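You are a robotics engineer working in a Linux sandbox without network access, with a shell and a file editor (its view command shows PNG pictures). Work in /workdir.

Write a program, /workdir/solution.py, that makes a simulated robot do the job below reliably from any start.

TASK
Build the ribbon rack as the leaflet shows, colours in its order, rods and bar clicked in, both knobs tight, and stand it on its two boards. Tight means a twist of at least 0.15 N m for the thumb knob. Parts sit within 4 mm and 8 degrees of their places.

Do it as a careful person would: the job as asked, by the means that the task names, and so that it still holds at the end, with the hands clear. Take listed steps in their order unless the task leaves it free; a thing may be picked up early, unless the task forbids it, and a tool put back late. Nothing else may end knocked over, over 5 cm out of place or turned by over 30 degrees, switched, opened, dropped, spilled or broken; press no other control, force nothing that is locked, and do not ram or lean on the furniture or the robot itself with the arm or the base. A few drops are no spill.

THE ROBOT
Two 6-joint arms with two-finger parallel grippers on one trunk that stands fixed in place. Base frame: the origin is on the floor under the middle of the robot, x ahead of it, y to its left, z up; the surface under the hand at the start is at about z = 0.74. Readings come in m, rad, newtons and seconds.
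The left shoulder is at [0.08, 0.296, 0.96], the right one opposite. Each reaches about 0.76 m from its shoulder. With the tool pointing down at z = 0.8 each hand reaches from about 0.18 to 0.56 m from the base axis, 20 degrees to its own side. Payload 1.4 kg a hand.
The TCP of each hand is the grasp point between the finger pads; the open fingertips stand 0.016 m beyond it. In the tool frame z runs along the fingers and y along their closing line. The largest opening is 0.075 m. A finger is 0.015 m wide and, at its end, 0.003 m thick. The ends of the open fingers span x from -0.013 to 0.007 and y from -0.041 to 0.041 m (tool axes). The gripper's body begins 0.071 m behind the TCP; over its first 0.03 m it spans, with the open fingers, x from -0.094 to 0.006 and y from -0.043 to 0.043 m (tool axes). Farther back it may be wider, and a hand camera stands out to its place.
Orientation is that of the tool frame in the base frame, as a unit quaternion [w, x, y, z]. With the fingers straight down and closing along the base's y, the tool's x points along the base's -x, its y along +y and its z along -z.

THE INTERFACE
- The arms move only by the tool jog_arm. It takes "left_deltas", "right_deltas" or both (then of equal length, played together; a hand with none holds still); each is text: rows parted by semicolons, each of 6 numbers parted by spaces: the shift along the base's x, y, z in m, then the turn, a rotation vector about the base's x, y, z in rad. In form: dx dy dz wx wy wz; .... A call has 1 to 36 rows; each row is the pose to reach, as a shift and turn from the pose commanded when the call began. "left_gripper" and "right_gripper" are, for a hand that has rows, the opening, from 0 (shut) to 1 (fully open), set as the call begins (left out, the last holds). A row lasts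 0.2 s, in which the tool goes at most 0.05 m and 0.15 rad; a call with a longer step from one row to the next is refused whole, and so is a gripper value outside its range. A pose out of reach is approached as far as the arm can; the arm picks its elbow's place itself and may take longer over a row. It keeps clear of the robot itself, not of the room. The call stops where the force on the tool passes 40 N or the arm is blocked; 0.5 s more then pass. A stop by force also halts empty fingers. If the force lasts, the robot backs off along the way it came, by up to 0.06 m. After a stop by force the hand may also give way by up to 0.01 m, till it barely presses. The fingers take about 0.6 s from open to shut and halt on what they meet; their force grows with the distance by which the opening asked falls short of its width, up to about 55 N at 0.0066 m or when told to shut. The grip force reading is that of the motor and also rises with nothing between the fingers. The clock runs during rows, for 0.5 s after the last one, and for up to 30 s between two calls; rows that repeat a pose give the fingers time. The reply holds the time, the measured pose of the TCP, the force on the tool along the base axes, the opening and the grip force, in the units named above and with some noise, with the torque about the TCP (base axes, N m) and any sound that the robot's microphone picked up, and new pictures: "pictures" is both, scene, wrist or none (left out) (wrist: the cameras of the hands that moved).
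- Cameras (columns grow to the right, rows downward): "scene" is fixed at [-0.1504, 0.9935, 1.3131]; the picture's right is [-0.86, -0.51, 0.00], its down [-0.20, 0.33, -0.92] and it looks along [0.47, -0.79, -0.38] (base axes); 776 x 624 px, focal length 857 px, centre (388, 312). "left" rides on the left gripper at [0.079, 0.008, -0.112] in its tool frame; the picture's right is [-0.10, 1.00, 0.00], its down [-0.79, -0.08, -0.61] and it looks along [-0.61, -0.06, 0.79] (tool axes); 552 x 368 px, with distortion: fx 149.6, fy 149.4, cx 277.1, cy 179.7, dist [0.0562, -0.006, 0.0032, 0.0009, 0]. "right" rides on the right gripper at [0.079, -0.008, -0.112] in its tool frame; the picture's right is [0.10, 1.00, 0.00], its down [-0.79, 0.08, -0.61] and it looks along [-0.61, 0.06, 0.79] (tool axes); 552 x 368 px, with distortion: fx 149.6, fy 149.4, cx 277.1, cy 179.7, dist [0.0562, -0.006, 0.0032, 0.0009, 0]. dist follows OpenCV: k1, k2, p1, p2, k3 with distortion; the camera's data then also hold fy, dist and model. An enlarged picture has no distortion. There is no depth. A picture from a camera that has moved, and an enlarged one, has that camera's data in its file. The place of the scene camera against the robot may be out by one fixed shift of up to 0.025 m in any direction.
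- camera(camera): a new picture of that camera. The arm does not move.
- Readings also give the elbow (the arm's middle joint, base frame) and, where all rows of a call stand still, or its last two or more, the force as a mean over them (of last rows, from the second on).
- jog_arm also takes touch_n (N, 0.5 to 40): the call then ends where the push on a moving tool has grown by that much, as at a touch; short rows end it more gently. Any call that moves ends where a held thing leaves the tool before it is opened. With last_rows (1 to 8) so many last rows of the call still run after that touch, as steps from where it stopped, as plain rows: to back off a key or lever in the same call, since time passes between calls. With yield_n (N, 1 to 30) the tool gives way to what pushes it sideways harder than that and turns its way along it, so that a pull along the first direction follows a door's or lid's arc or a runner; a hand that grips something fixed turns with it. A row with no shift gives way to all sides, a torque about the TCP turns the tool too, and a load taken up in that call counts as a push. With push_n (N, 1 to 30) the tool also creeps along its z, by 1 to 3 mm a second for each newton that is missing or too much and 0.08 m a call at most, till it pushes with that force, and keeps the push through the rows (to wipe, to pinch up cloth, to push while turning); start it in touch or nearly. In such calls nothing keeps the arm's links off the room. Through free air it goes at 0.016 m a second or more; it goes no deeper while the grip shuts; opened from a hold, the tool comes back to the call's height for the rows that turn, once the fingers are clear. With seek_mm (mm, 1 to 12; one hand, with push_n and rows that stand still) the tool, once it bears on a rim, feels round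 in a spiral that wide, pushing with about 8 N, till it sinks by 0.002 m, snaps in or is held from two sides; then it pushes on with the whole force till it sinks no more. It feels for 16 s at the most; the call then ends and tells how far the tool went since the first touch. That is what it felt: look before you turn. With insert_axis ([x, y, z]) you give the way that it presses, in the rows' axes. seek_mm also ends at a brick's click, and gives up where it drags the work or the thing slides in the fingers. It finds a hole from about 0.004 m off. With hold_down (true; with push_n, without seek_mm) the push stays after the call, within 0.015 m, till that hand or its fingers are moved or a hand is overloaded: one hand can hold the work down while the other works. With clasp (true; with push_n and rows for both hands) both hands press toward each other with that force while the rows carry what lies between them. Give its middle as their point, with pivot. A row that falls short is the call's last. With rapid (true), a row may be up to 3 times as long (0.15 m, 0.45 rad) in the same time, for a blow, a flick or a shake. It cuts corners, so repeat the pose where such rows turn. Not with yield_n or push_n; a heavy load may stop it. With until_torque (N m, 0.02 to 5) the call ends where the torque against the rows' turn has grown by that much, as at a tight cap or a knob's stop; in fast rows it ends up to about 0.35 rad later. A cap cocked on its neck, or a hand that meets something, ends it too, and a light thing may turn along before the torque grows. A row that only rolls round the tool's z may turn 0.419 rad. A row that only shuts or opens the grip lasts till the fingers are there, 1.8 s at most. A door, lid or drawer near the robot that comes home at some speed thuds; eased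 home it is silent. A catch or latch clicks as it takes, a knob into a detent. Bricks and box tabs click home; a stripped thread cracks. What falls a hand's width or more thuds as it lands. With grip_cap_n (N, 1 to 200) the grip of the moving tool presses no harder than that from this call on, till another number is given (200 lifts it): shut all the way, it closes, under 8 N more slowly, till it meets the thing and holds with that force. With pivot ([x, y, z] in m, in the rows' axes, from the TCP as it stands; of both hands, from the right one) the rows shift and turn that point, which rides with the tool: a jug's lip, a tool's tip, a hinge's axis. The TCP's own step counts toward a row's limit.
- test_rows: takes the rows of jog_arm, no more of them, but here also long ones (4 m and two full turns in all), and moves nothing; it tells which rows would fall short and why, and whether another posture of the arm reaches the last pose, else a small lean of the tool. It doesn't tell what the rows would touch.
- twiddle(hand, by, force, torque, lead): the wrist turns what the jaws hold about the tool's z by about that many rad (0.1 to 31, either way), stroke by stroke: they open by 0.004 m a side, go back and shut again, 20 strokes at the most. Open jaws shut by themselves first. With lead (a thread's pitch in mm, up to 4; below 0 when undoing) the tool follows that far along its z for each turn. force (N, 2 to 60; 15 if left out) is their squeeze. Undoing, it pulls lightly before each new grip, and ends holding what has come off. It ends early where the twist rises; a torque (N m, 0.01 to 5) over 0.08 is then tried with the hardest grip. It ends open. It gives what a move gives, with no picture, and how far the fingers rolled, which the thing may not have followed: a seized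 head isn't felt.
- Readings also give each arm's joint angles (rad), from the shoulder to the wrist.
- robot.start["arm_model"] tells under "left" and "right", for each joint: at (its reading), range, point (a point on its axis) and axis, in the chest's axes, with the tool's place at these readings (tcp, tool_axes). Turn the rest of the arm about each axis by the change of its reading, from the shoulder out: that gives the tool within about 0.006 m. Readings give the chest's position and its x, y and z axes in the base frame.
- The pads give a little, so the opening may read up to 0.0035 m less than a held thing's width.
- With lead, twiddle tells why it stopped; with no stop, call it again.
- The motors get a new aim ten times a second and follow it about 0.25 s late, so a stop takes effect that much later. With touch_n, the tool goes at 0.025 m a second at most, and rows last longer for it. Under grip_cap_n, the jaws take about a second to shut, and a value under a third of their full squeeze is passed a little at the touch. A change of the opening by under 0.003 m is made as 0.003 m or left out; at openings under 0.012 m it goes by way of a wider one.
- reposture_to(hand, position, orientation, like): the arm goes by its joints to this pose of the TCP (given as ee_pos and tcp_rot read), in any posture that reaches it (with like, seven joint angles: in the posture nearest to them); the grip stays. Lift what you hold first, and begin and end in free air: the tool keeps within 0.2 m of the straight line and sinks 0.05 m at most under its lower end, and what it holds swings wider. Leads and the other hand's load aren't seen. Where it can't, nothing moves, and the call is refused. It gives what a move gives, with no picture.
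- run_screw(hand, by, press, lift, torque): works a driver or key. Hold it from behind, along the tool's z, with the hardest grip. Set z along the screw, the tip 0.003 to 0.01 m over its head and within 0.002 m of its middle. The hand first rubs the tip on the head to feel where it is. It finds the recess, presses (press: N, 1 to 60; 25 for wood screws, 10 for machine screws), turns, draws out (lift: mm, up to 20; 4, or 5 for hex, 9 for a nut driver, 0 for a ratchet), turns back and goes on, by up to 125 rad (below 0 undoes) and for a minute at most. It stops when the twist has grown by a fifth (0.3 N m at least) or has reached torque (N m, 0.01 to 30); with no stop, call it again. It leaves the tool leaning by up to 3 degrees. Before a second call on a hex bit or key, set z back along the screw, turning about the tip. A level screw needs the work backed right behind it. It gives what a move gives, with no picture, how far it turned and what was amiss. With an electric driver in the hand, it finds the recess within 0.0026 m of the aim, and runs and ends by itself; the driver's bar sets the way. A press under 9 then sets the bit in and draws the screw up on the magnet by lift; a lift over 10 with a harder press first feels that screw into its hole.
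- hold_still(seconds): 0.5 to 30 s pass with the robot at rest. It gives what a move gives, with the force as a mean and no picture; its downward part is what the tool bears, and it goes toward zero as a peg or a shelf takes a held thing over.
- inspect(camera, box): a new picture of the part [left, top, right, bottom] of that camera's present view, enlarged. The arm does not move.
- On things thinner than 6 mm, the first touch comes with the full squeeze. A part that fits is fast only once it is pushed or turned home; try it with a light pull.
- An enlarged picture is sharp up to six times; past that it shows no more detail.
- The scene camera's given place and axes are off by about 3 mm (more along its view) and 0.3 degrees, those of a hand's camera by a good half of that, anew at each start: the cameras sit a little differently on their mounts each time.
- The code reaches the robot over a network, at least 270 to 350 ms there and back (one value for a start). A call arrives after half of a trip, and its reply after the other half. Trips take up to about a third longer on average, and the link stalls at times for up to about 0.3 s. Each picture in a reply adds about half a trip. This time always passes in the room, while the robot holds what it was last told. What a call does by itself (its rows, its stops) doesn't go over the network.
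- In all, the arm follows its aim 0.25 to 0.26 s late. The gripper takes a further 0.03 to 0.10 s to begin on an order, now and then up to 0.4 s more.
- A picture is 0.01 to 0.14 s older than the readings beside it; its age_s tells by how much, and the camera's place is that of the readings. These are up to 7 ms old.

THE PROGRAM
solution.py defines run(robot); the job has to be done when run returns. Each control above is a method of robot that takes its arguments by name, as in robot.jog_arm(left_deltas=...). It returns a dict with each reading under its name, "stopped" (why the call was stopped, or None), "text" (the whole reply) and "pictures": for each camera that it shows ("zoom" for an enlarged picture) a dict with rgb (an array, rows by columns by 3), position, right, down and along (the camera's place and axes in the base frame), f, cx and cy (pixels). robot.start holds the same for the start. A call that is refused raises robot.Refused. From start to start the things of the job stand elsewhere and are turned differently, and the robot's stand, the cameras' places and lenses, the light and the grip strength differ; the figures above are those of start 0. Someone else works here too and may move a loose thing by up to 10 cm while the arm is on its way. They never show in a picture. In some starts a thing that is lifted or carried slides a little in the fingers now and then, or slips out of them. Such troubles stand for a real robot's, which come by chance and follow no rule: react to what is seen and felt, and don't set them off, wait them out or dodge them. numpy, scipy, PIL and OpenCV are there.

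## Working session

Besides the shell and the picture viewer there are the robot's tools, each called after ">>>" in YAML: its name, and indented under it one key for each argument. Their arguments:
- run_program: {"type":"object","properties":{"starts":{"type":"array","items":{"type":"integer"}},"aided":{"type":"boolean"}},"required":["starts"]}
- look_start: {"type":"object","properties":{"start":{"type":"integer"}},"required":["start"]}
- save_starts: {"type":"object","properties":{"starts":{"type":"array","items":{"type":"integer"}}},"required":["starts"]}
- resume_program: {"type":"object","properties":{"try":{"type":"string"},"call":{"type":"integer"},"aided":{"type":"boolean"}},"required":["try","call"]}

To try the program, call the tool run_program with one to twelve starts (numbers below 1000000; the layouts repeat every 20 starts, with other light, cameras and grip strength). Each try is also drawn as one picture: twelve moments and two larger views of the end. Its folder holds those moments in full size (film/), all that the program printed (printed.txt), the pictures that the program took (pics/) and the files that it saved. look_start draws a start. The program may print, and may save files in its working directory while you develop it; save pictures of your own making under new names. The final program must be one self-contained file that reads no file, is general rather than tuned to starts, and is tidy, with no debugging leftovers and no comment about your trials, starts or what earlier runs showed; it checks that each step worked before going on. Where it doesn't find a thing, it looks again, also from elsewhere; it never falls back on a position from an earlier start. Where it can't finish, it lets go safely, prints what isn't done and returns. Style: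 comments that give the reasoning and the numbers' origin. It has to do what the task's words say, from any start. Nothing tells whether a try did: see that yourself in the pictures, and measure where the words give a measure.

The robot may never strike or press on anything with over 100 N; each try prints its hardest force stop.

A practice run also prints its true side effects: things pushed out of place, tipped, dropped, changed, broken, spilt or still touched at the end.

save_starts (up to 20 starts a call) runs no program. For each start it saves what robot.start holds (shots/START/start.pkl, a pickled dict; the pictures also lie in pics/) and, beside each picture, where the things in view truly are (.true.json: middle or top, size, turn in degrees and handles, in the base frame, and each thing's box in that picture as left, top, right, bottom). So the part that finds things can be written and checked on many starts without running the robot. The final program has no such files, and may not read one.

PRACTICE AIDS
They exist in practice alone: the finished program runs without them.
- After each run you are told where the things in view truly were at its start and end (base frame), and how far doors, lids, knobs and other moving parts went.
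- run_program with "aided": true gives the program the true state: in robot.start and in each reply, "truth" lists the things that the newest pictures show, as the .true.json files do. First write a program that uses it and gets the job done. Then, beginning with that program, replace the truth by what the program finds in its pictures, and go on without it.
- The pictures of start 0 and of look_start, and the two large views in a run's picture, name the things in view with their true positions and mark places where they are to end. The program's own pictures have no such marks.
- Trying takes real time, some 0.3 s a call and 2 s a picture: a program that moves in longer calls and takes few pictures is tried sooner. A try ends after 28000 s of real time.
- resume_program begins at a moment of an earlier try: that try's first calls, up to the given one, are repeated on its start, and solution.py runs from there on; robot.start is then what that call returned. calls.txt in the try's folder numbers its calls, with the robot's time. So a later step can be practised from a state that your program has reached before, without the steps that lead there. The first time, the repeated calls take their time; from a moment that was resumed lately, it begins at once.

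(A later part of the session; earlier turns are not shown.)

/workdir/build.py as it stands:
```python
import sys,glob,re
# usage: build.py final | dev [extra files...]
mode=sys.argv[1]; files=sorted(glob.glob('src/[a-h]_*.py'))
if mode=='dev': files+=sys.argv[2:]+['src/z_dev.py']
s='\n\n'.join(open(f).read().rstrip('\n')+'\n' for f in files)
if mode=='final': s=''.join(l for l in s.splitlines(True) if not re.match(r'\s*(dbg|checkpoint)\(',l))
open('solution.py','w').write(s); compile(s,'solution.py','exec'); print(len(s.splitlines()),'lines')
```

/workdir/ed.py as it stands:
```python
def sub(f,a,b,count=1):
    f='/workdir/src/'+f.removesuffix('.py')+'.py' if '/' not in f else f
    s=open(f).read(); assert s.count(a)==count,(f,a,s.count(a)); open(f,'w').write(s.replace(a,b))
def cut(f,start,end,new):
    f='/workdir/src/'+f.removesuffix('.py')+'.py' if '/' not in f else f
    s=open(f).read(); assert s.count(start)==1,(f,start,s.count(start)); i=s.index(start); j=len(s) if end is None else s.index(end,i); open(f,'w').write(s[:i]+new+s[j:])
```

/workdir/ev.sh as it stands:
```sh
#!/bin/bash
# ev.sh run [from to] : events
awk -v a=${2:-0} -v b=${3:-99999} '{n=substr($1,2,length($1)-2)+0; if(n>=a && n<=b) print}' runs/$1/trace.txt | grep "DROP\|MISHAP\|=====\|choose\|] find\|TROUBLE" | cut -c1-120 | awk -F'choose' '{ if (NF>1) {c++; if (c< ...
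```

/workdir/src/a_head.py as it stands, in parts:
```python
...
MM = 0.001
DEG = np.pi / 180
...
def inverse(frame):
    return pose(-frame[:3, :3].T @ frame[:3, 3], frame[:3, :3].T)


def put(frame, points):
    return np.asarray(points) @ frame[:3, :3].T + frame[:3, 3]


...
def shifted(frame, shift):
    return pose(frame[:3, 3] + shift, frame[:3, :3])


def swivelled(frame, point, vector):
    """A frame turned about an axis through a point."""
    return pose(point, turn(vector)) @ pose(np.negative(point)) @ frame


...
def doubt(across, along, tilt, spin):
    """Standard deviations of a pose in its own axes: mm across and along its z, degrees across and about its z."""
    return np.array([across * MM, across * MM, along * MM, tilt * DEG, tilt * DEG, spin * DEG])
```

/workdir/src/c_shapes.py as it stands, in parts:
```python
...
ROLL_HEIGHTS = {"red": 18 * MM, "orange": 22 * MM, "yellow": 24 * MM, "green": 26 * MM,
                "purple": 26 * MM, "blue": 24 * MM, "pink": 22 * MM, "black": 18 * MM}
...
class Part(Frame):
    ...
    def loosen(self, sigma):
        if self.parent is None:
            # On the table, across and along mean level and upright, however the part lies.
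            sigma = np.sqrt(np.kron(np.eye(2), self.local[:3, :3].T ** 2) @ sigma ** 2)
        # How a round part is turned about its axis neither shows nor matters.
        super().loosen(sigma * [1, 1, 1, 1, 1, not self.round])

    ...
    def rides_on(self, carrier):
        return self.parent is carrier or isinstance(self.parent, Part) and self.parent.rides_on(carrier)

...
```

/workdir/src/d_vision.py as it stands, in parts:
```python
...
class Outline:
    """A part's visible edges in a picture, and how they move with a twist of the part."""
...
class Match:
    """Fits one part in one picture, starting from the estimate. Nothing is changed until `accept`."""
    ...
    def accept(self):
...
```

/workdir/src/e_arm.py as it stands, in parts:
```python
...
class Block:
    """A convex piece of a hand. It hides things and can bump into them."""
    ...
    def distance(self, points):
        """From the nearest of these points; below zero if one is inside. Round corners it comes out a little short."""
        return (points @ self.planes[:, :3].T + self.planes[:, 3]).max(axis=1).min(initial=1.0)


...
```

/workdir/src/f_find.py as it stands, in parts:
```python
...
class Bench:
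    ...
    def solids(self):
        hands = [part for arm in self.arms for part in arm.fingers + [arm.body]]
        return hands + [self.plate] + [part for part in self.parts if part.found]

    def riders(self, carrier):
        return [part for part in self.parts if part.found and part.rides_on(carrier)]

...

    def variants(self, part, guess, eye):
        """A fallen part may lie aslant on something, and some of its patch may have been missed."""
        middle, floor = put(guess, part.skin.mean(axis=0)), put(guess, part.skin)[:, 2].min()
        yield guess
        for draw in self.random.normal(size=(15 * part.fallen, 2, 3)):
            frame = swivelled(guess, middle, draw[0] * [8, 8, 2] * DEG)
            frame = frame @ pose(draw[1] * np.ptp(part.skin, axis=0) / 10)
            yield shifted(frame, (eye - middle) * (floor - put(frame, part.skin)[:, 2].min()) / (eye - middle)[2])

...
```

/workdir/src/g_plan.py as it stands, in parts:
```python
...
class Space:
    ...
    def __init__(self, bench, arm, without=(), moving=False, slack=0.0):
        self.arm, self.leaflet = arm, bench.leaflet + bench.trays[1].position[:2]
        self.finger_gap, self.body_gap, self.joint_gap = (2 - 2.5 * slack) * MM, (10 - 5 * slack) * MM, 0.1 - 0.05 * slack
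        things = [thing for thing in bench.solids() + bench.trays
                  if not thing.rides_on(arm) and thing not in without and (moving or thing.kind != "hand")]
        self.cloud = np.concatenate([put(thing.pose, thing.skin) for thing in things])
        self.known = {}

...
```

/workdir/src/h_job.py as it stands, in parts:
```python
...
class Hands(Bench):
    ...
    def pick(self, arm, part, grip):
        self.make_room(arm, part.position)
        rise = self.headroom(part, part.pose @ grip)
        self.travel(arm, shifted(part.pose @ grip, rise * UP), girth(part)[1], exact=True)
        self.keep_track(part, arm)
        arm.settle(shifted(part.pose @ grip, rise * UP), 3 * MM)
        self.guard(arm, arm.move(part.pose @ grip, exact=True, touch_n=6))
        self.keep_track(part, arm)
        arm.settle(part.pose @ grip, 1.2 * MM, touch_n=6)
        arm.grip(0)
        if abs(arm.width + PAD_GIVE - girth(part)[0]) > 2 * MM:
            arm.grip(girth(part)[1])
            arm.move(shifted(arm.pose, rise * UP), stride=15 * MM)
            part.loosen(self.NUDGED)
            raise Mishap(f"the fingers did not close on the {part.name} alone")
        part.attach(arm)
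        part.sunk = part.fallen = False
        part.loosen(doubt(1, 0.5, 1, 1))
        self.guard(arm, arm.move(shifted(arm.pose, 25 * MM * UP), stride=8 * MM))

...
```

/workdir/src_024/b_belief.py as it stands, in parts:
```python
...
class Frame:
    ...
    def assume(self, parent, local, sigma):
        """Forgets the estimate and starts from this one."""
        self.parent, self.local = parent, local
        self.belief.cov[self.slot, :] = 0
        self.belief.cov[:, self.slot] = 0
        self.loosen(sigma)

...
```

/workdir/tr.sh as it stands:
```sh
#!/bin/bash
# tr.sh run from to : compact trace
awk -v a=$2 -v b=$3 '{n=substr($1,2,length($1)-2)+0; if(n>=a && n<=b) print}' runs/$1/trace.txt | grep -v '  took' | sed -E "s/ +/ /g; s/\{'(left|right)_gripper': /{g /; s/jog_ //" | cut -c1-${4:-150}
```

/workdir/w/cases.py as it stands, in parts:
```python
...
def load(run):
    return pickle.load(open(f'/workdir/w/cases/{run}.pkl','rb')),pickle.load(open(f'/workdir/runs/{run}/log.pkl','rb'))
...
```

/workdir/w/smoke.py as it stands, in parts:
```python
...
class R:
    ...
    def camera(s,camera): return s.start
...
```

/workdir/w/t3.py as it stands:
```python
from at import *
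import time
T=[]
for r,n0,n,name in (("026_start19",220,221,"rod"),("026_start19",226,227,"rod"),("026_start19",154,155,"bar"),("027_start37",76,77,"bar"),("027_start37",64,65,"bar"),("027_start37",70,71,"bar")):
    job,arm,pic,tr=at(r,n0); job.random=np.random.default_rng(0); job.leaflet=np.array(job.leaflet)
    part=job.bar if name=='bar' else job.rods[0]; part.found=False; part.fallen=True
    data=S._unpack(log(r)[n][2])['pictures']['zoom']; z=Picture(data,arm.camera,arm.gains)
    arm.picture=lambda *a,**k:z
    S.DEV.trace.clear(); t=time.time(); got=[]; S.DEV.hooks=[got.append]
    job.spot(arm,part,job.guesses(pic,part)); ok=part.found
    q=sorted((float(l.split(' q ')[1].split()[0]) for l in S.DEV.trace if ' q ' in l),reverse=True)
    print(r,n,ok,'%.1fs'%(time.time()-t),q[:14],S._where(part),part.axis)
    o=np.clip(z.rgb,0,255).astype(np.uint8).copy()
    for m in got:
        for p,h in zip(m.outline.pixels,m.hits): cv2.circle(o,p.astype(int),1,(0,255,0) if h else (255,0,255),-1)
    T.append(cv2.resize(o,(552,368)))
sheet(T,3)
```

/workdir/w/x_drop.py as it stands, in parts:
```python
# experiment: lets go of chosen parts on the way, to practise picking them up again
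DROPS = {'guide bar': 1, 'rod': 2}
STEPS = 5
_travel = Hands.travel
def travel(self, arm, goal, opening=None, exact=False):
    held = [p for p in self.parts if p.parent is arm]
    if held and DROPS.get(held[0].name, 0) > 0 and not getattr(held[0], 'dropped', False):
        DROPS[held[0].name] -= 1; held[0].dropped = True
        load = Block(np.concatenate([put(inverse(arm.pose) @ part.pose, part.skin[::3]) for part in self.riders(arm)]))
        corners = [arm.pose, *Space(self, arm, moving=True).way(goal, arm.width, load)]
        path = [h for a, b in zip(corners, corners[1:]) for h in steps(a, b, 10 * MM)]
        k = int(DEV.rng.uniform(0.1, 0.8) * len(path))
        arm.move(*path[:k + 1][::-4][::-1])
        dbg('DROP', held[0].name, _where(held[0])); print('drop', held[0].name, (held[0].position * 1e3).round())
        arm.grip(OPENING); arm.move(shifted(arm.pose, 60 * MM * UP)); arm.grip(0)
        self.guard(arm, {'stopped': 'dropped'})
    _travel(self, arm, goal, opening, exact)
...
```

```bash
cd /workdir && cat > w/e2.py <<'EOF'
import sys; sys.path.insert(0,'/workdir')
from ed import *
cut('f_find','    def variants(self, part, guess, eye):',None,'''    def cloud(self, without):
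        """Points on the surfaces of all other things."""
        return np.concatenate([put(thing.pose, thing.skin) for thing in self.solids() + self.trays if thing not in without])

    def variants(self, part, guess, eye):
        """Poses to start a match from, each with its doubt. Some of a fallen part's patch may have been missed, and
        it may lie aslant where there is something to prop it up."""
        # A knob, or a part that has been moved, may lie on the table or on a tray.
        height = 2.5 if part.kind == "knob" or self.surveyed else 0.5
        flat = doubt(40, height, 1 if part.kind == "rod" else 0.2, 30)
        yield guess, flat
        shape, cloud = Block(part.skin[::3]), self.cloud([part] + self.riders(part))
        middle, floor = put(guess, part.skin.mean(axis=0)), put(guess, part.skin)[:, 2].min()
        for slide, tilt in self.random.normal(size=(15 * part.fallen, 2, 3)):
            frame = shifted(guess, guess[:3, :3] @ (slide * np.ptp(part.skin, axis=0) / 10) * [1, 1, 0])
            if shape.distance(put(inverse(frame), cloud)) > 4 * MM:
                yield frame, flat
            else:
                frame = swivelled(frame, middle, tilt * [8, 8, 2] * DEG)
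                rise = floor - put(frame, part.skin)[:, 2].min()
                yield shifted(frame, rise * (eye - middle) / (eye - middle)[2]), doubt(40, 4, 5, 30)

    def spot(self, arm, part, groups):
        """Checks guesses at a loose part's pose, with one enlarged picture for each group, and takes the best."""
        def suppose(frame, sigma):
            part.assume(None, frame, sigma)
            part.sunk = part.kind == "rod" and not part.on_side

        part.found, riders = False, self.riders(part)
        quality, best = self.GOOD + 0.1, None
        for group in groups:
            points = np.concatenate([put(guess, part.skin) for guess in group])
            picture = arm.picture(points, margin=14 + 2 * len(riders) + 10 * part.fallen)
            for start in [start for guess in group for start in self.variants(part, guess, arm.camera.position)]:
                suppose(*start)
                match = Match(picture, part, self.solids(), doubt(7, 7, 7, 5))
                # Where other things hide most of a part, the rest of it could be anything.
                if match.quality > quality and match.count > 0.6 * len(Outline(picture, part, riders).points):
                    quality, best = match.quality, (start, match)
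            if quality > 0.8:
                break
        if best is not None:
            suppose(*best[0])
            best[1].accept()
            part.found = True
''')
sub('g_plan','''        things = [thing for thing in bench.solids() + bench.trays
                  if not thing.rides_on(arm) and thing not in without and (moving or thing.kind != "hand")]
        self.cloud = np.concatenate([put(thing.pose, thing.skin) for thing in things])
''','''        self.cloud = bench.cloud([*without, *(thing for thing in bench.solids()
                                              if thing.rides_on(arm) or thing.kind == "hand" and not moving)])
''')
sub('h_job','''        part.sunk = part.fallen = False
        part.loosen(doubt(1, 0.5, 1, 1))
''','''        part.loosen(self.SLID_FAR if part.fallen else doubt(1, 0.5, 1, 1))
        part.sunk = part.fallen = False
''')
sub('/workdir/w/x_drop.py',"""DROPS = {'guide bar': 1, 'rod': 2}
STEPS = 5""","""DROPS = {'teal board': 1, 'guide bar': 1, 'closing board': 1, 'knob': 2, **{c + ' roll': 1 for c in ROLL_HEIGHTS}}
STEPS = 50""")
sub('/workdir/w/x_drop.py',"uniform(0.1, 0.8)","uniform(0.1, 0.95)")
EOF
python w/e2.py && python build.py dev w/x_drop.py && cd w && python t3.py
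```

```text
2017 lines
026_start19 221 True 4.5s [0.77, 0.77, 0.77, 0.76, 0.75, 0.75, 0.74, 0.74, 0.74, 0.72, 0.72, 0.72, 0.72, 0.68] [ 301.7 -146.5  746.6] yaw -111.8 tilt 93.4 [ 0.4   0.92 -0.06]
026_start19 227 True 3.8s [0.88, 0.86, 0.84, 0.84, 0.79, 0.75, 0.72, 0.72, 0.71, 0.71, 0.71, 0.71, 0.7, 0.7] [333.7 -65.1 749.2] yaw -89.0 tilt 78.2 [-0.41 -0.89  0.2 ]
026_start19 155 True 4.3s [0.74, 0.74, 0.71, 0.71, 0.69, 0.67, 0.67, 0.66, 0.65, 0.65, 0.64, 0.62, 0.62, 0.61] [ 390.8 -119.4  746.4] yaw 30.3 tilt 90.0 [0.86 0.51 0.  ]
027_start37 77 True 3.3s [0.9, 0.9, 0.8, 0.74, 0.74, 0.73, 0.72, 0.72, 0.72, 0.71, 0.7, 0.7, 0.7, 0.69] [ 393.4 -105.2  745.6] yaw 20.3 tilt 89.9 [0.94 0.35 0.  ]
027_start37 65 False 5.2s [0.88, 0.86, 0.85, 0.83, 0.83, 0.82, 0.82, 0.81, 0.76, 0.75, 0.71, 0.71, 0.69, 0.68] [631.  -82.2 745.4] yaw -50.0 tilt 90.0 [ 0.64 -0.77  0.  ]
027_start37 71 True 3.9s [0.91, 0.9, 0.88, 0.88, 0.88, 0.88, 0.88, 0.87, 0.87, 0.87, 0.87, 0.87, 0.87, 0.87] [ 397.8 -104.6  745.7] yaw -159.7 tilt 90.2 [ 0.94  0.35 -0.  ]
```

>>> run_program:
  starts: [30,32,36]
  aided: true

```text
start 30: the program ran to its end; ended at 4215 s after 2109 calls; force stops 0; side effects: none; picture: runs/028_start30/film.png
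truly, at the start (base frame, m): rack end board middle [0.296, -0.036, 0.747], turned -49.0 degrees; closing board middle [0.308, -0.187, 0.751], turned -90.0 degrees; ribbon roll middle [0.314, 0.119, 0.753], turned -87.0 degrees; ribbon roll middle [0.474, 0.21, 0.755], turned -87.0 degrees; ribbon roll middle [0.228, 0.199, 0.756], turned -87.0 degrees; ribbon roll middle [0.396, 0.123, 0.757], turned -87.0 degrees; ribbon roll middle [0.31, 0.203, 0.757], turned -87.0 degrees; ribbon roll middle [0.232, 0.115, 0.756], turned -87.0 degrees; ribbon roll middle [0.392, 0.207, 0.755], turned -87.0 degrees; ribbon roll middle [0.478, 0.126, 0.753], turned -87.0 degrees; reel rod middle [0.454, -0.225, 0.81], turned -90.0 degrees; thumb knob middle [0.238, -0.28, 0.751], turned -61.0 degrees; reel rod middle [0.454, -0.28, 0.81], turned -90.0 degrees; thumb knob middle [0.36, -0.405, 0.747], turned -65.0 degrees; guide bar middle [0.454, -0.17, 0.804], turned -90.0 degrees; reel tray middle [0.353, 0.163, 0.745], turned -87.0 degrees
truly, at the end (base frame, m): rack end board middle [0.365, 0.061, 0.747], turned -153.0 degrees; closing board middle [0.32, -0.099, 0.747], turned 92.0 degrees; ribbon roll middle [0.361, 0.076, 0.763], turned -118.0 degrees; ribbon roll middle [0.361, 0.076, 0.783], turned 114.0 degrees; ribbon roll middle [0.361, 0.076, 0.806], turned 30.0 degrees; ribbon roll middle [0.361, 0.076, 0.831], turned -24.0 degrees; ribbon roll middle [0.39, 0.017, 0.767], turned 120.0 degrees; ribbon roll middle [0.39, 0.018, 0.792], turned -81.0 degrees; ribbon roll middle [0.391, 0.018, 0.815], turned 159.0 degrees; ribbon roll middle [0.39, 0.018, 0.835], turned 156.0 degrees; reel rod middle [0.361, 0.077, 0.807], turned -94.0 degrees; thumb knob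 middle [0.281, 0.112, 0.747], turned 21.0 degrees; reel rod middle [0.39, 0.018, 0.807], turned -63.0 degrees; thumb knob middle [0.39, 0.018, 0.867], turned -55.0 degrees; guide bar middle [0.338, 0.123, 0.8], turned -67.0 degrees; thumb nut middle [0.457, 0.513, 0.75], turned -90.0 degrees
ll: the green roll cannot be taken to its place.
While putting on the green roll: the green roll cannot be taken to its place.
While putting on the green roll: the green roll cannot be taken to its place.
drop closing board [283. -51. 883.]
While putting on the closing board: the closing board is not in the fingers.
While putting on the closing board: the closing board cannot be taken to its place.
While putting on the closing board: the closing board cannot be taken to its place.
TROUBLE the closing board is nowhere to be seen
drop knob [ 364. -209.  826.]
While putting a knob on the far rod: the knob is not in the fingers.
While tightening the far knob: the knob stuck before it was down.
While tightening the far knob: the knob stuck before it was down.
While tightening the far knob: the knob stuck before it was down.
While tightening the far knob: the knob stuck before it was down.
While tightening the far knob: the knob stuck before it was down.
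While tightening the far knob: the knob stuck before it was down.
While tightening the far knob: the knob stuck before it was down.
While tightening the far knob: the knob stuck before it was down.
TROUBLE tightening the far knob failed again and again
drop knob [322. -13. 861.]
While putting a knob on the middle rod: the knob is not in the fingers.
TROUBLE the knob is nowhere to be seen
While tightening the middle knob: the knob does not get tight.
While tightening the middle knob: the knob does not get tight.
While tightening the middle knob: the knob does not get tight.
While tightening the middle knob: the knob does not get tight.
While tightening the middle knob: the knob does not get tight.
While tightening the middle knob: the knob does not get tight.
While tightening the middle knob: the knob does not get tight.
While tightening the middle knob: the knob does not get tight.
TROUBLE tightening the middle knob failed again and again
While standing the rack up: there is no clear way for the arm.
While standing the rack up: there is no clear way for the arm.
While standing the rack up: there is no clear way for the arm.
While standing the rack up: there is no clear way for the arm.
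While standing the rack up: there is no clear way for the arm.
While standing the rack up: there is no clear way for the arm.
While standing the rack up: there is no clear way for the arm.
While standing the rack up: there is no clear way for the arm.
TROUBLE standing the rack up failed again and again
calls 2109 pics 771 cpu 627

start 32: the program ran to its end; ended at 2799 s after 951 calls; force stops 0; side effects: none; picture: runs/028_start32/film.png
truly, at the start (base frame, m): rack end board middle [0.38, -0.046, 0.747], turned 108.0 degrees; closing board middle [0.351, -0.218, 0.751], turned -94.0 degrees; ribbon roll middle [0.344, 0.117, 0.753], turned -92.0 degrees; ribbon roll middle [0.511, 0.194, 0.755], turned -92.0 degrees; ribbon roll middle [0.265, 0.204, 0.756], turned -92.0 degrees; ribbon roll middle [0.426, 0.113, 0.757], turned -92.0 degrees; ribbon roll middle [0.347, 0.201, 0.757], turned -92.0 degrees; ribbon roll middle [0.262, 0.12, 0.756], turned -92.0 degrees; ribbon roll middle [0.429, 0.197, 0.755], turned -92.0 degrees; ribbon roll middle [0.508, 0.11, 0.753], turned -92.0 degrees; reel rod middle [0.495, -0.265, 0.81], turned -94.0 degrees; thumb knob middle [0.543, -0.44, 0.747], turned 160.0 degrees; reel rod middle [0.491, -0.32, 0.81], turned -94.0 degrees; thumb knob middle [0.412, -0.464, 0.747], turned -131.0 degrees; guide bar middle [0.498, -0.21, 0.804], turned -94.0 degrees; nylon washer middle [0.505, 0.505, 0.754], turned -90.0 degrees
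truly, at the end (base frame, m): rack end board middle [0.342, 0.03, 0.747], turned -135.0 degrees; closing board middle [0.293, -0.085, 0.747], turned -91.0 degrees; ribbon roll middle [0.333, 0.043, 0.763], turned 157.0 degrees; ribbon roll middle [0.334, 0.043, 0.783], turned 119.0 degrees; ribbon roll middle [0.334, 0.043, 0.806], turned 14.0 degrees; ribbon roll middle [0.333, 0.043, 0.831], turned 10.0 degrees; ribbon roll middle [0.38, -0.004, 0.767], turned -171.0 degrees; ribbon roll middle [0.38, -0.004, 0.792], turned -53.0 degrees; ribbon roll middle [0.38, -0.004, 0.815], turned 130.0 degrees; ribbon roll middle [0.38, -0.003, 0.835], turned 165.0 degrees; reel rod middle [0.333, 0.043, 0.807], turned -63.0 degrees; thumb knob middle [0.333, 0.043, 0.867], turned 147.0 degrees; reel rod middle [0.38, -0.004, 0.807], turned -51.0 degrees; thumb knob middle [0.38, -0.004, 0.867], turned -109.0 degrees; guide bar middle [0.297, 0.08, 0.8], turned -43.0 degrees; rod tray middle [0.383, -0.257, 0.749], turned -94.0 degrees
t in the fingers.
drop yellow roll [292.   4. 886.]
While putting on the yellow roll: the yellow roll is not in the fingers.
drop black roll [408.  43. 841.]
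While putting on the black roll: the black roll is not in the fingers.
While putting on the black roll: the black roll is not where it was.
While putting on the black roll: the black roll is not where it was.
drop green roll [376.  65. 812.]
While putting on the green roll: the green roll is not in the fingers.
While putting on the green roll: the green roll cannot be taken to its place.
While putting on the green roll: the green roll is not where it was.
While putting on the green roll: the green roll is not where it was.
While putting on the green roll: the green roll is not where it was.
drop closing board [298. -73. 866.]
While putting on the closing board: the closing board is not in the fingers.
While putting on the closing board: the closing board cannot be taken to its place.
While putting on the closing board: the closing board cannot be taken to its place.
While putting on the closing board: the closing board cannot be taken to its place.
While putting on the closing board: the closing board cannot be taken to its place.
While putting on the closing board: the closing board cannot be taken to its place.
While putting on the closing board: the closing board cannot be taken to its place.
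While putting on the closing board: the closing board cannot be taken to its place.
TROUBLE putting on the closing board failed again and again
drop knob [ 412. -411.  776.]
While putting a knob on the far rod: the knob is not in the fingers.
While tightening the far knob: the teal board is not where it was.
While tightening the far knob: the knob stuck before it was down.
While tightening the far knob: the knob stuck before it was down.
drop knob [ 439. -194.  821.]
While putting a knob on the middle rod: the knob is not in the fingers.
While standing the rack up: there is no clear way for the arm.
While standing the rack up: there is no clear way for the arm.
While standing the rack up: there is no clear way for the arm.
While standing the rack up: there is no clear way for the arm.
While standing the rack up: there is no clear way for the arm.
While standing the rack up: there is no clear way for the arm.
While standing the rack up: there is no clear way for the arm.
While standing the rack up: there is no clear way for the arm.
TROUBLE standing the rack up failed again and again
calls 951 pics 397 cpu 433

start 36: the program ran to its end; ended at 2253 s after 805 calls; force stops 0; side effects: none; picture: runs/028_start36/film.png
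truly, at the start (base frame, m): rack end board middle [0.356, 0.019, 0.747], turned 142.0 degrees; closing board middle [0.316, -0.154, 0.751], turned -92.0 degrees; ribbon roll middle [0.309, 0.216, 0.753], turned -89.0 degrees; ribbon roll middle [0.471, 0.303, 0.755], turned -89.0 degrees; ribbon roll middle [0.225, 0.298, 0.756], turned -89.0 degrees; ribbon roll middle [0.391, 0.217, 0.757], turned -89.0 degrees; ribbon roll middle [0.307, 0.3, 0.757], turned -89.0 degrees; ribbon roll middle [0.227, 0.214, 0.756], turned -89.0 degrees; ribbon roll middle [0.389, 0.301, 0.755], turned -89.0 degrees; ribbon roll middle [0.473, 0.219, 0.753], turned -89.0 degrees; reel rod middle [0.461, -0.196, 0.81], turned -92.0 degrees; thumb knob middle [0.235, -0.332, 0.747], turned -113.0 degrees; reel rod middle [0.459, -0.251, 0.81], turned -92.0 degrees; thumb knob middle [0.25, -0.247, 0.751], turned -73.0 degrees; guide bar middle [0.463, -0.141, 0.804], turned -92.0 degrees; reel tray middle [0.349, 0.259, 0.745], turned -89.0 degrees
truly, at the end (base frame, m): rack end board middle [0.314, -0.011, 0.747], turned -90.0 degrees; closing board middle [0.314, -0.011, 0.853], turned -90.0 degrees; ribbon roll middle [0.299, -0.008, 0.763], turned -67.0 degrees; ribbon roll middle [0.298, -0.008, 0.783], turned -83.0 degrees; ribbon roll middle [0.298, -0.007, 0.806], turned 144.0 degrees; ribbon roll middle [0.299, -0.008, 0.831], turned -68.0 degrees; ribbon roll middle [0.364, -0.008, 0.767], turned 150.0 degrees; ribbon roll middle [0.365, -0.008, 0.792], turned -30.0 degrees; ribbon roll middle [0.365, -0.007, 0.815], turned -39.0 degrees; ribbon roll middle [0.365, -0.008, 0.835], turned 75.0 degrees; reel rod middle [0.364, -0.008, 0.807], turned -17.0 degrees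; thumb knob middle [0.362, -0.023, 0.867], turned -152.0 degrees; reel rod middle [0.298, -0.008, 0.807], turned -32.0 degrees; thumb knob middle [0.25, -0.247, 0.751], turned -73.0 degrees; guide bar middle [0.449, -0.09, 0.746], turned -85.0 degrees; reel tray middle [0.349, 0.259, 0.745], turned -89.0 degrees
drop teal board [342.   5. 762.]
While laying the teal board: the teal board is not in the fingers.
drop guide bar [393. -98. 776.]
While clicking the guide bar into the bar hole: the guide bar is not in the fingers.
While clicking the guide bar into the bar hole: the guide bar cannot be taken to its place.
While clicking the guide bar into the bar hole: the guide bar is not where it was.
While clicking the guide bar into the bar hole: the fingers did not close on the guide bar alone.
While clicking the guide bar into the bar hole: the guide bar is not where it was.
While clicking the guide bar into the bar hole: the guide bar cannot be taken to its place.
While clicking the guide bar into the bar hole: the guide bar is not where it was.
TROUBLE the guide bar is nowhere to be seen
drop purple roll [321. 253. 786.]
While putting on the purple roll: the purple roll is not in the fingers.
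drop red roll [309. 101. 828.]
While putting on the red roll: the red roll is not in the fingers.
drop blue roll [262. 169. 790.]
While putting on the blue roll: the blue roll is not in the fingers.
drop orange roll [450. 252. 783.]
While putting on the orange roll: the orange roll is not in the fingers.
drop pink roll [364.  -1. 887.]
While putting on the pink roll: the pink roll is not in the fingers.
drop yellow roll [272.  29. 886.]
While putting on the yellow roll: the yellow roll is not in the fingers.
drop black roll [341.  18. 886.]
While putting on the black roll: the black roll is not in the fingers.
drop green roll [338.  91. 836.]
While putting on the green roll: the green roll is not in the fingers.
While putting on the closing board: the closing board is not where it was.
drop closing board [ 330. -107.  825.]
While putting on the closing board: the closing board is not in the fingers.
drop knob [368. -24. 884.]
While putting a knob on the far rod: the knob is not in the fingers.
TROUBLE the knob is nowhere to be seen
Traceback (most recent call last):
  File "solution.py", line 2010, in run
    _run(_Robot(robot))
    ~~~~^^^^^^^^^^^^^^^
  File "solution.py", line 1911, in run
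    try: job.persist(name, step)
         ~~~~~~~~~~~^^^^^^^^^^^^
  File "solution.py", line 1866, in persist
    return step()
  File "solution.py", line 1744, in tighten
    self.travel(arm, shifted(stroke(arm, knob)[0], 25 * MM * UP), 45 * MM, exact=True)
                             ~~~~~~~~~~~~~~~~~^^^
IndexError: list index out of range

calls 805 pics 407 cpu 528
```

```bash
cd /workdir && grep -c "left the tool" runs/028*/trace.txt; python - <<'EOF'
import pickle
for r,names in (('028_start30',('closing board','thumb knob')),('028_start32',('closing board',)),('028_start36',('guide bar','thumb knob'))):
    L=pickle.load(open(f'/workdir/runs/{r}/log.pkl','rb')); last={}
    for i,l in enumerate(L):
        if isinstance(l[2],dict):
            for t in l[2].get('truth') or []:
                if t['name'] in names:
                    k=(t['name'],tuple(t['centre']),t['yaw'],t['tilt']); last.setdefault(k,[]).append(i)
    for k,v in last.items():
        if len(v)>8: print(r,k,v[0],v[-1],len(v))
EOF
./ev.sh 028_start30 0 760 | grep -v "choose" | awk '!/=====/' | cut -c1-100 | head -70
```

```text
runs/028_start30/trace.txt:0
runs/028_start32/trace.txt:0
runs/028_start36/trace.txt:0
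028_start30 ('closing board', (0.308, -0.187, 0.751), -90.0, 0) 0 564 565
028_start30 ('thumb knob', (0.238, -0.28, 0.751), -61.0, 0) 0 144 145
028_start30 ('thumb knob', (0.36, -0.405, 0.747), -65.0, 0) 0 634 635
028_start30 ('thumb knob', (0.237, -0.28, 0.751), -61.0, 0) 145 883 739
028_start30 ('closing board', (0.32, -0.099, 0.747), 92.0, 180) 569 2109 1541
028_start30 ('thumb knob', (0.367, -0.207, 0.751), -37.0, 0) 639 649 11
028_start30 ('thumb knob', (0.375, -0.001, 0.867), -2.0, 0) 750 761 12
028_start30 ('thumb knob', (0.377, 0.003, 0.867), -12.0, 0) 766 781 15
028_start30 ('thumb knob', (0.378, 0.007, 0.867), -23.0, 0) 786 799 14
028_start30 ('thumb knob', (0.381, 0.011, 0.867), -32.0, 0) 803 817 14
028_start30 ('thumb knob', (0.383, 0.014, 0.867), -41.0, 0) 822 831 10
028_start30 ('thumb knob', (0.386, 0.016, 0.867), -46.0, 0) 838 850 12
028_start30 ('thumb knob', (0.388, 0.017, 0.867), -53.0, 0) 856 867 11
028_start30 ('thumb knob', (0.39, 0.018, 0.867), -55.0, 0) 870 2109 1239
028_start30 ('thumb knob', (0.28, 0.094, 0.752), 25.0, 90) 889 926 38
028_start30 ('thumb knob', (0.281, 0.112, 0.747), 21.0, 0) 927 2109 1183
028_start32 ('closing board', (0.351, -0.218, 0.751), -94.0, 0) 0 596 597
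028_start32 ('closing board', (0.293, -0.085, 0.747), -91.0, 0) 600 951 352
028_start36 ('thumb knob', (0.235, -0.332, 0.747), -113.0, 0) 0 762 763
028_start36 ('thumb knob', (0.25, -0.247, 0.751), -73.0, 0) 0 805 806
028_start36 ('guide bar', (0.463, -0.141, 0.804), -92.0, 0) 0 66 67
028_start36 ('guide bar', (0.449, -0.093, 0.746), -85.0, 90) 72 725 654
028_start36 ('guide bar', (0.449, -0.09, 0.746), -85.0, 90) 726 805 80
028_start36 ('thumb knob', (0.362, -0.023, 0.867), -152.0, 3) 767 805 39
[33] DROP teal board [319.1 -10.1 763.9] yaw -89.7 tilt 0.3
[36] MISHAP the teal board is not in the fingers
[36] find teal board
[67] DROP guide bar [ 395.5 -131.2  775.9] yaw 27.3 tilt 4.0
[70] MISHAP the guide bar is not in the fingers
[70] find guide bar
[197] DROP purple roll [336.   88.2 832.6] yaw -0.1 tilt 0.5
[200] MISHAP the purple roll is not in the fingers
[200] find purple roll
[241] DROP red roll [307.   96.4 785.1] yaw 2.4 tilt 0.4
[244] MISHAP the red roll is not in the fingers
[244] find red roll
[281] DROP blue roll [247.7  98.1 781. ] yaw 30.1 tilt 3.2
[284] MISHAP the blue roll is not in the fingers
[284] find blue roll
[322] DROP orange roll [407.3 129.  808.7] yaw -15.8 tilt 0.5
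[325] MISHAP the orange roll is not in the fingers
[325] find orange roll
[364] MISHAP the pink roll is not where it was
[364] find pink roll
[376] DROP pink roll [430.3 156.3 781.1] yaw -4.4 tilt 0.5
[379] MISHAP the pink roll is not in the fingers
[379] find pink roll
[416] DROP yellow roll [270.6  29.4 885.4] yaw -134.0 tilt 1.0
[419] MISHAP the yellow roll is not in the fingers
[419] find yellow roll
[461] DROP black roll [449.6  94.8 789.3] yaw -9.8 tilt 0.7
[464] MISHAP the black roll is not in the fingers
[464] find black roll
[510] DROP green roll [341.3  68.7 815.3] yaw -5.7 tilt 0.6
[513] MISHAP the green roll is not in the fingers
[513] find green roll
[519] MISHAP the green roll cannot be taken to its place
[519] find green roll
[521] MISHAP the green roll cannot be taken to its place
[521] find green roll
[525] MISHAP the green roll cannot be taken to its place
[525] find green roll
[567] DROP closing board [283.  -51.5 882.6] yaw -89.7 tilt 0.4
[570] MISHAP the closing board is not in the fingers
[570] find closing board
[581] MISHAP the closing board cannot be taken to its place
[581] find closing board
[591] MISHAP the closing board cannot be taken to its place
[591] find closing board
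[627] TROUBLE the closing board is nowhere to be seen
[638] DROP knob [ 364.3 -209.2  825.9] yaw 28.9 tilt 0.6
[641] MISHAP the knob is not in the fingers
[641] find knob
[755] MISHAP the knob stuck before it was down
```

```bash
cd /workdir && ./ev.sh 028_start36 68 150 | cut -c1-110 | head -24; grep "took guide" runs/028_start36/trace.txt | sed -n '5,16p'; ./tr.sh 028_start30 889 925 110 | grep -v "match knob q 0.[0-6]\|unseen" | head -24
```

```text
[70] DROP guide bar [393.  -97.6 776. ] yaw 30.8 tilt 4.0
[73] MISHAP the guide bar is not in the fingers
[73] find guide bar
[76] choose guide bar -inf
[86] choose guide bar -inf
  ... 8 chooses, last [113] choose guide bar -inf
[113] MISHAP the guide bar cannot be taken to its place
[113] find guide bar
[119] choose guide bar -inf
[126] choose guide bar -inf
[76]       took guide bar [414.5 -98.9 744.1] yaw -177.7 tilt 90.6
[86]       took guide bar [ 646.3 -574.9  744.4] yaw 124.5 tilt 90.1
[89]       took guide bar [436.2 468.5 745.8] yaw -1.9 tilt 89.0
[100]       took guide bar [595.8  15.2 744.8] yaw -82.3 tilt 90.1
[107]       took guide bar [584.2 179.3 742.9] yaw 98.2 tilt 90.5
[111]       took guide bar [520.3 473.5 747.2] yaw -1.5 tilt 91.1
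[113]       took guide bar [445.  490.1 743.8] yaw -1.5 tilt 89.1
[119]       took guide bar [588.8  51.7 745.4] yaw 92.8 tilt 89.9
[126]       took guide bar [411.6 -98.  745.2] yaw 2.9 tilt 89.6
[136]       took guide bar [ 682.9 -692.7  745.6] yaw 104.3 tilt 89.5
[140]       took guide bar [ 622.2 -149.   741.2] yaw 91.5 tilt 89.9
[149]       took guide bar [438.7 478.6 746.1] yaw -2.0 tilt 88.6
[889] ~ r 6r [ 1.2 0.8 61.4] 0.8° -> [325.4 -15.4 938.3] F [-0. 0. 0.] w 75.0 t2480 
[890] ~ r 1r [0. 0. 0.] 0.0° {g 0.0} -> [325.1 -14.6 941.2] F [ 1. 0. -0.] w 0.0 t2482 
[890] MISHAP the knob is not in the fingers
[890] find knob
[891] ~ l 16r [ 23.2 -223.6 20.3] 2.2° {g 1.0} -> [309.5 219.3 991.3] F [-0. -0. -0.] w 75.0 t2486 
[893] match knob q 0.87 n 116 s 1.5 mm [-2. 1.1 3.8] deg [ 0.1 0.1 -4.8] f 850
[893] match knob q 0.87 n 114 s 1.5 mm [-0.1 0.4 3.7] deg [ 0.1 0.1 -4.7] f 850
[893] match knob q 0.87 n 118 s 1.5 mm [-2.3 0.3 3.9] deg [ 0. 0. -4.6] f 850
[893] match knob q 0.87 n 114 s 1.5 mm [0. 1.7 3.7] deg [ 0.1 0.1 -4.7] f 850
[893] match knob q 0.88 n 116 s 1.5 mm [-2.7 0.1 3.9] deg [ 0.1 0.1 -4.6] f 850
[893] match knob q 0.87 n 119 s 1.5 mm [-4.1 2.3 3.9] deg [ 0.1 0.1 -4.8] f 850
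[893] match knob q 0.88 n 117 s 1.5 mm [-1.7 1.9 3.8] deg [ 0.1 0.1 -4.8] f 850
[893] match knob q 0.88 n 116 s 1.5 mm [1.2 3.2 3.8] deg [ 0.1 0.1 -4.7] f 850
[893] match knob q 0.88 n 116 s 1.5 mm [0.5 2.1 3.9] deg [ 0.1 0.1 -4.7] f 850
[893] match knob q 0.87 n 114 s 1.5 mm [-1.4 2. 3.7] deg [ 0.1 0.1 -4.7] f 850
[893] match knob q 0.87 n 116 s 1.5 mm [-3.7 1.1 3.8] deg [ 0.1 0.1 -4.8] f 850
[893] match knob q 0.88 n 117 s 1.5 mm [-0.8 1.9 3.8] deg [ 0.1 0.1 -4.7] f 850
[893] match knob q 0.88 n 117 s 1.5 mm [-0.9 2.1 3.7] deg [ 0.1 0.1 -4.7] f 850
[893] match knob q 0.87 n 115 s 1.5 mm [-5.7 -0.8 3.8] deg [ 0.1 0.1 -4.9] f 850
[893] match knob q 0.87 n 114 s 1.5 mm [0.9 2.6 3.7] deg [ 0.1 0.1 -4.7] f 850
[893] match knob q 0.88 n 118 s 1.5 mm [-4.3 0.3 3.9] deg [ 0.1 0.1 -4.7] f 850
[893] match knob q 0.93 n 103 s 1.4 mm [-0.6 1.7 3.6] deg [ 0.1 0.1 -4.6] f 850
[893] match knob q 0.94 n 106 s 1.5 mm [-3.1 -2.2 3.7] deg [ 0.1 0.1 -4.7] f 850
[893] match knob q 0.94 n 103 s 1.5 mm [ 0.5 -0.6 3.6] deg [ 0.1 0.1 -4.6] f 850
```

```bash
cd /workdir && ls && wc -l src/*.py && cat src/a_head.py src/b_belief.py
```

```text
build.py
dv.py
ed.py
ev.sh
mont.py
old
pics
replay.py
runs
shots
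solution.py
src
src_024
start0
tr.sh
w
   127 src/a_head.py
    87 src/b_belief.py
   193 src/c_shapes.py
   278 src/d_vision.py
   275 src/e_arm.py
   208 src/f_find.py
   152 src/g_plan.py
   557 src/h_job.py
   100 src/z_dev.py
  1977 total
"""Builds the ribbon rack and stands it up.

The arms' readings are off by degrees and millimetres, while the fits allow about one millimetre. So every part is
matched edge by edge in enlarged pictures of the hand cameras, and one Kalman filter learns from these matches where
the parts are, how they lie in the fingers and how each arm's readings err.
"""
from contextlib import suppress
from functools import partial
from itertools import groupby, islice

import cv2
import numpy as np
from scipy.linalg import block_diag
from scipy.ndimage import gaussian_filter1d, map_coordinates
from scipy.spatial import ConvexHull
from scipy.spatial.transform import Rotation

MM = 0.001
DEG = np.pi / 180
UP = np.array([0.0, 0.0, 1.0])
TABLE = 0.74            # given; an error in it is taken up by the arms' estimated offsets
TRAY = TABLE + 4 * MM   # floor of both trays


class Mishap(Exception):
    """Something is not as it should be, so the present step has to be begun again."""


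class Trouble(Exception):
    """A step could not be done, even after trying again."""


# ---------------------------------------------------------------------------------------------------------------------
# Poses are 4 x 4 matrices. A twist is a small shift and turn (6 numbers) along the base axes.

def turn(vector):
    return Rotation.from_rotvec(vector).as_matrix()


def turn_of(matrix):
    return Rotation.from_matrix(matrix).as_rotvec()


def pose(position=(0, 0, 0), axes=None):
    result = np.eye(4)
    result[:3, 3] = position
    if axes is not None:
        result[:3, :3] = axes
    return result


def inverse(frame):
    return pose(-frame[:3, :3].T @ frame[:3, 3], frame[:3, :3].T)


def put(frame, points):
    return np.asarray(points) @ frame[:3, :3].T + frame[:3, 3]


def nudged(frame, twist):
    return pose(frame[:3, 3] + twist[:3], turn(twist[3:]) @ frame[:3, :3])


def shifted(frame, shift):
    return pose(frame[:3, 3] + shift, frame[:3, :3])


def swivelled(frame, point, vector):
    """A frame turned about an axis through a point."""
    return pose(point, turn(vector)) @ pose(np.negative(point)) @ frame


def twist_between(start, end):
    return np.r_[end[:3, 3] - start[:3, 3], turn_of(end[:3, :3] @ start[:3, :3].T)]


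def steps(start, end, stride):
    """Poses on the straight way from one to the other, at most `stride` and 0.12 rad apart."""
    leg = twist_between(start, end)
    count = int(np.ceil(max(np.linalg.norm(leg[:3]) / stride, np.linalg.norm(leg[3:]) / 0.12, 1)))
    return [nudged(start, leg * (step + 1) / count) for step in range(count)]


def lever(offset):
    """Matrix that restates a twist for a point that lies `offset` away."""
    result = np.eye(6)
    result[:3, 3:] = np.cross(np.eye(3), offset).T
    return result


def squared_up(matrix):
    """Nearest true rotation to a matrix of rounded axes."""
    left, _, right = np.linalg.svd(matrix)
    return left @ right


def unit(vectors):
    return vectors / np.maximum(np.linalg.norm(vectors, axis=-1, keepdims=True), 1e-12)


def wrapped(angle):
    return (angle + np.pi) % (2 * np.pi) - np.pi


def yaw_of(direction):
    return np.arctan2(direction[1], direction[0])


def angle_between(a, b):
    return np.arctan2(np.linalg.norm(np.cross(a, b)), np.dot(a, b))


def swing(start, end):
    """Shortest rotation that takes one direction to another."""
    return turn(unit(np.cross(start, end)) * angle_between(start, end))


def tool_axes(yaw, pitch=0.0):
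    """Fingers down, camera looking toward `yaw`; `pitch` leans the fingertips that way."""
    return turn(yaw * UP) @ turn([0, -pitch, 0]) @ np.diag([-1.0, 1.0, -1.0])


def doubt(across, along, tilt, spin):
    """Standard deviations of a pose in its own axes: mm across and along its z, degrees across and about its z."""
    return np.array([across * MM, across * MM, along * MM, tilt * DEG, tilt * DEG, spin * DEG])


# ---------------------------------------------------------------------------------------------------------------------
# What is known, and how well.

class Belief:
    """Kalman filter over the errors of all its members, which keep their own best estimates."""

    def __init__(self):
        self.cov = np.zeros((0, 0))
        self.members = []

    def enrol(self, member, sigma):
        """Makes room for a member's errors, and tells where."""
        self.cov = block_diag(self.cov, np.diag(np.square(sigma)))
        self.members.append(member)
        return slice(len(self.cov) - len(sigma), len(self.cov))

    def learn(self, observe):
        """Takes in a measurement. `observe` gives, at the present estimates, how the errors move the measured
        quantity, the measurement's inverse covariance, and that times what the estimates miss. First corrections are
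        too large for one straight step, so it is repeated."""
        total = np.zeros(len(self.cov))
        for _ in range(3):
            sway, weight, pull = observe()
            spread = self.cov @ sway.T
            gain = spread @ np.linalg.inv(np.eye(len(pull)) + weight @ sway @ spread)
            step = gain @ (pull + weight @ sway @ total) - total
            total += step
            for member in self.members:
                member.correct(step[member.slot])
        self.cov -= gain @ weight @ spread.T
        self.cov = (self.cov + self.cov.T) / 2


class Frame:
    """An uncertain pose that rides on a parent: an arm, another frame, or the table (None)."""

    def __init__(self, belief, parent=None, local=None, sigma=np.zeros(6)):
        self.belief = belief
        self.parent = parent
        self.local = pose() if local is None else local
        self.slot = belief.enrol(self, sigma)

    @property
    def pose(self):
        return self.local if self.parent is None else self.parent.pose @ self.local

    @property
    def position(self):
        return self.pose[:3, 3]

    @property
    def axis(self):
        return self.pose[:3, 2]

    def sway(self, point):
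        """How the filter's errors move this frame, as a twist at `point`."""
        result = np.zeros((6, len(self.belief.cov))) if self.parent is None else self.parent.sway(point)
        here = self.pose
        result[:, self.slot] += lever(point - here[:3, 3]) @ np.kron(np.eye(2), here[:3, :3])
        return result

    def correct(self, step):
        self.local = self.local @ pose(step[:3], turn(step[3:]))

    def loosen(self, sigma):
        """It may have moved by about this much since it was last seen."""
        self.belief.cov[self.slot, self.slot] += np.diag(np.square(sigma))

    def assume(self, parent, local, sigma):
        """Forgets the estimate and starts from this one."""
        self.parent, self.local = parent, local
        self.belief.cov[self.slot, :] = 0
        self.belief.cov[:, self.slot] = 0
        self.loosen(sigma)

    def attach(self, parent):
        """Rides on another parent from now on; what is known of its pose carries over."""
        here = self.pose
        sway = self.sway(here[:3, 3])
        if parent is not None:
            sway -= parent.sway(here[:3, 3])
        change = np.eye(len(self.belief.cov))
        change[self.slot] = np.kron(np.eye(2), here[:3, :3].T) @ sway
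        self.belief.cov = change @ self.belief.cov @ change.T
        self.parent, self.local = parent, here if parent is None else inverse(parent.pose) @ here
```

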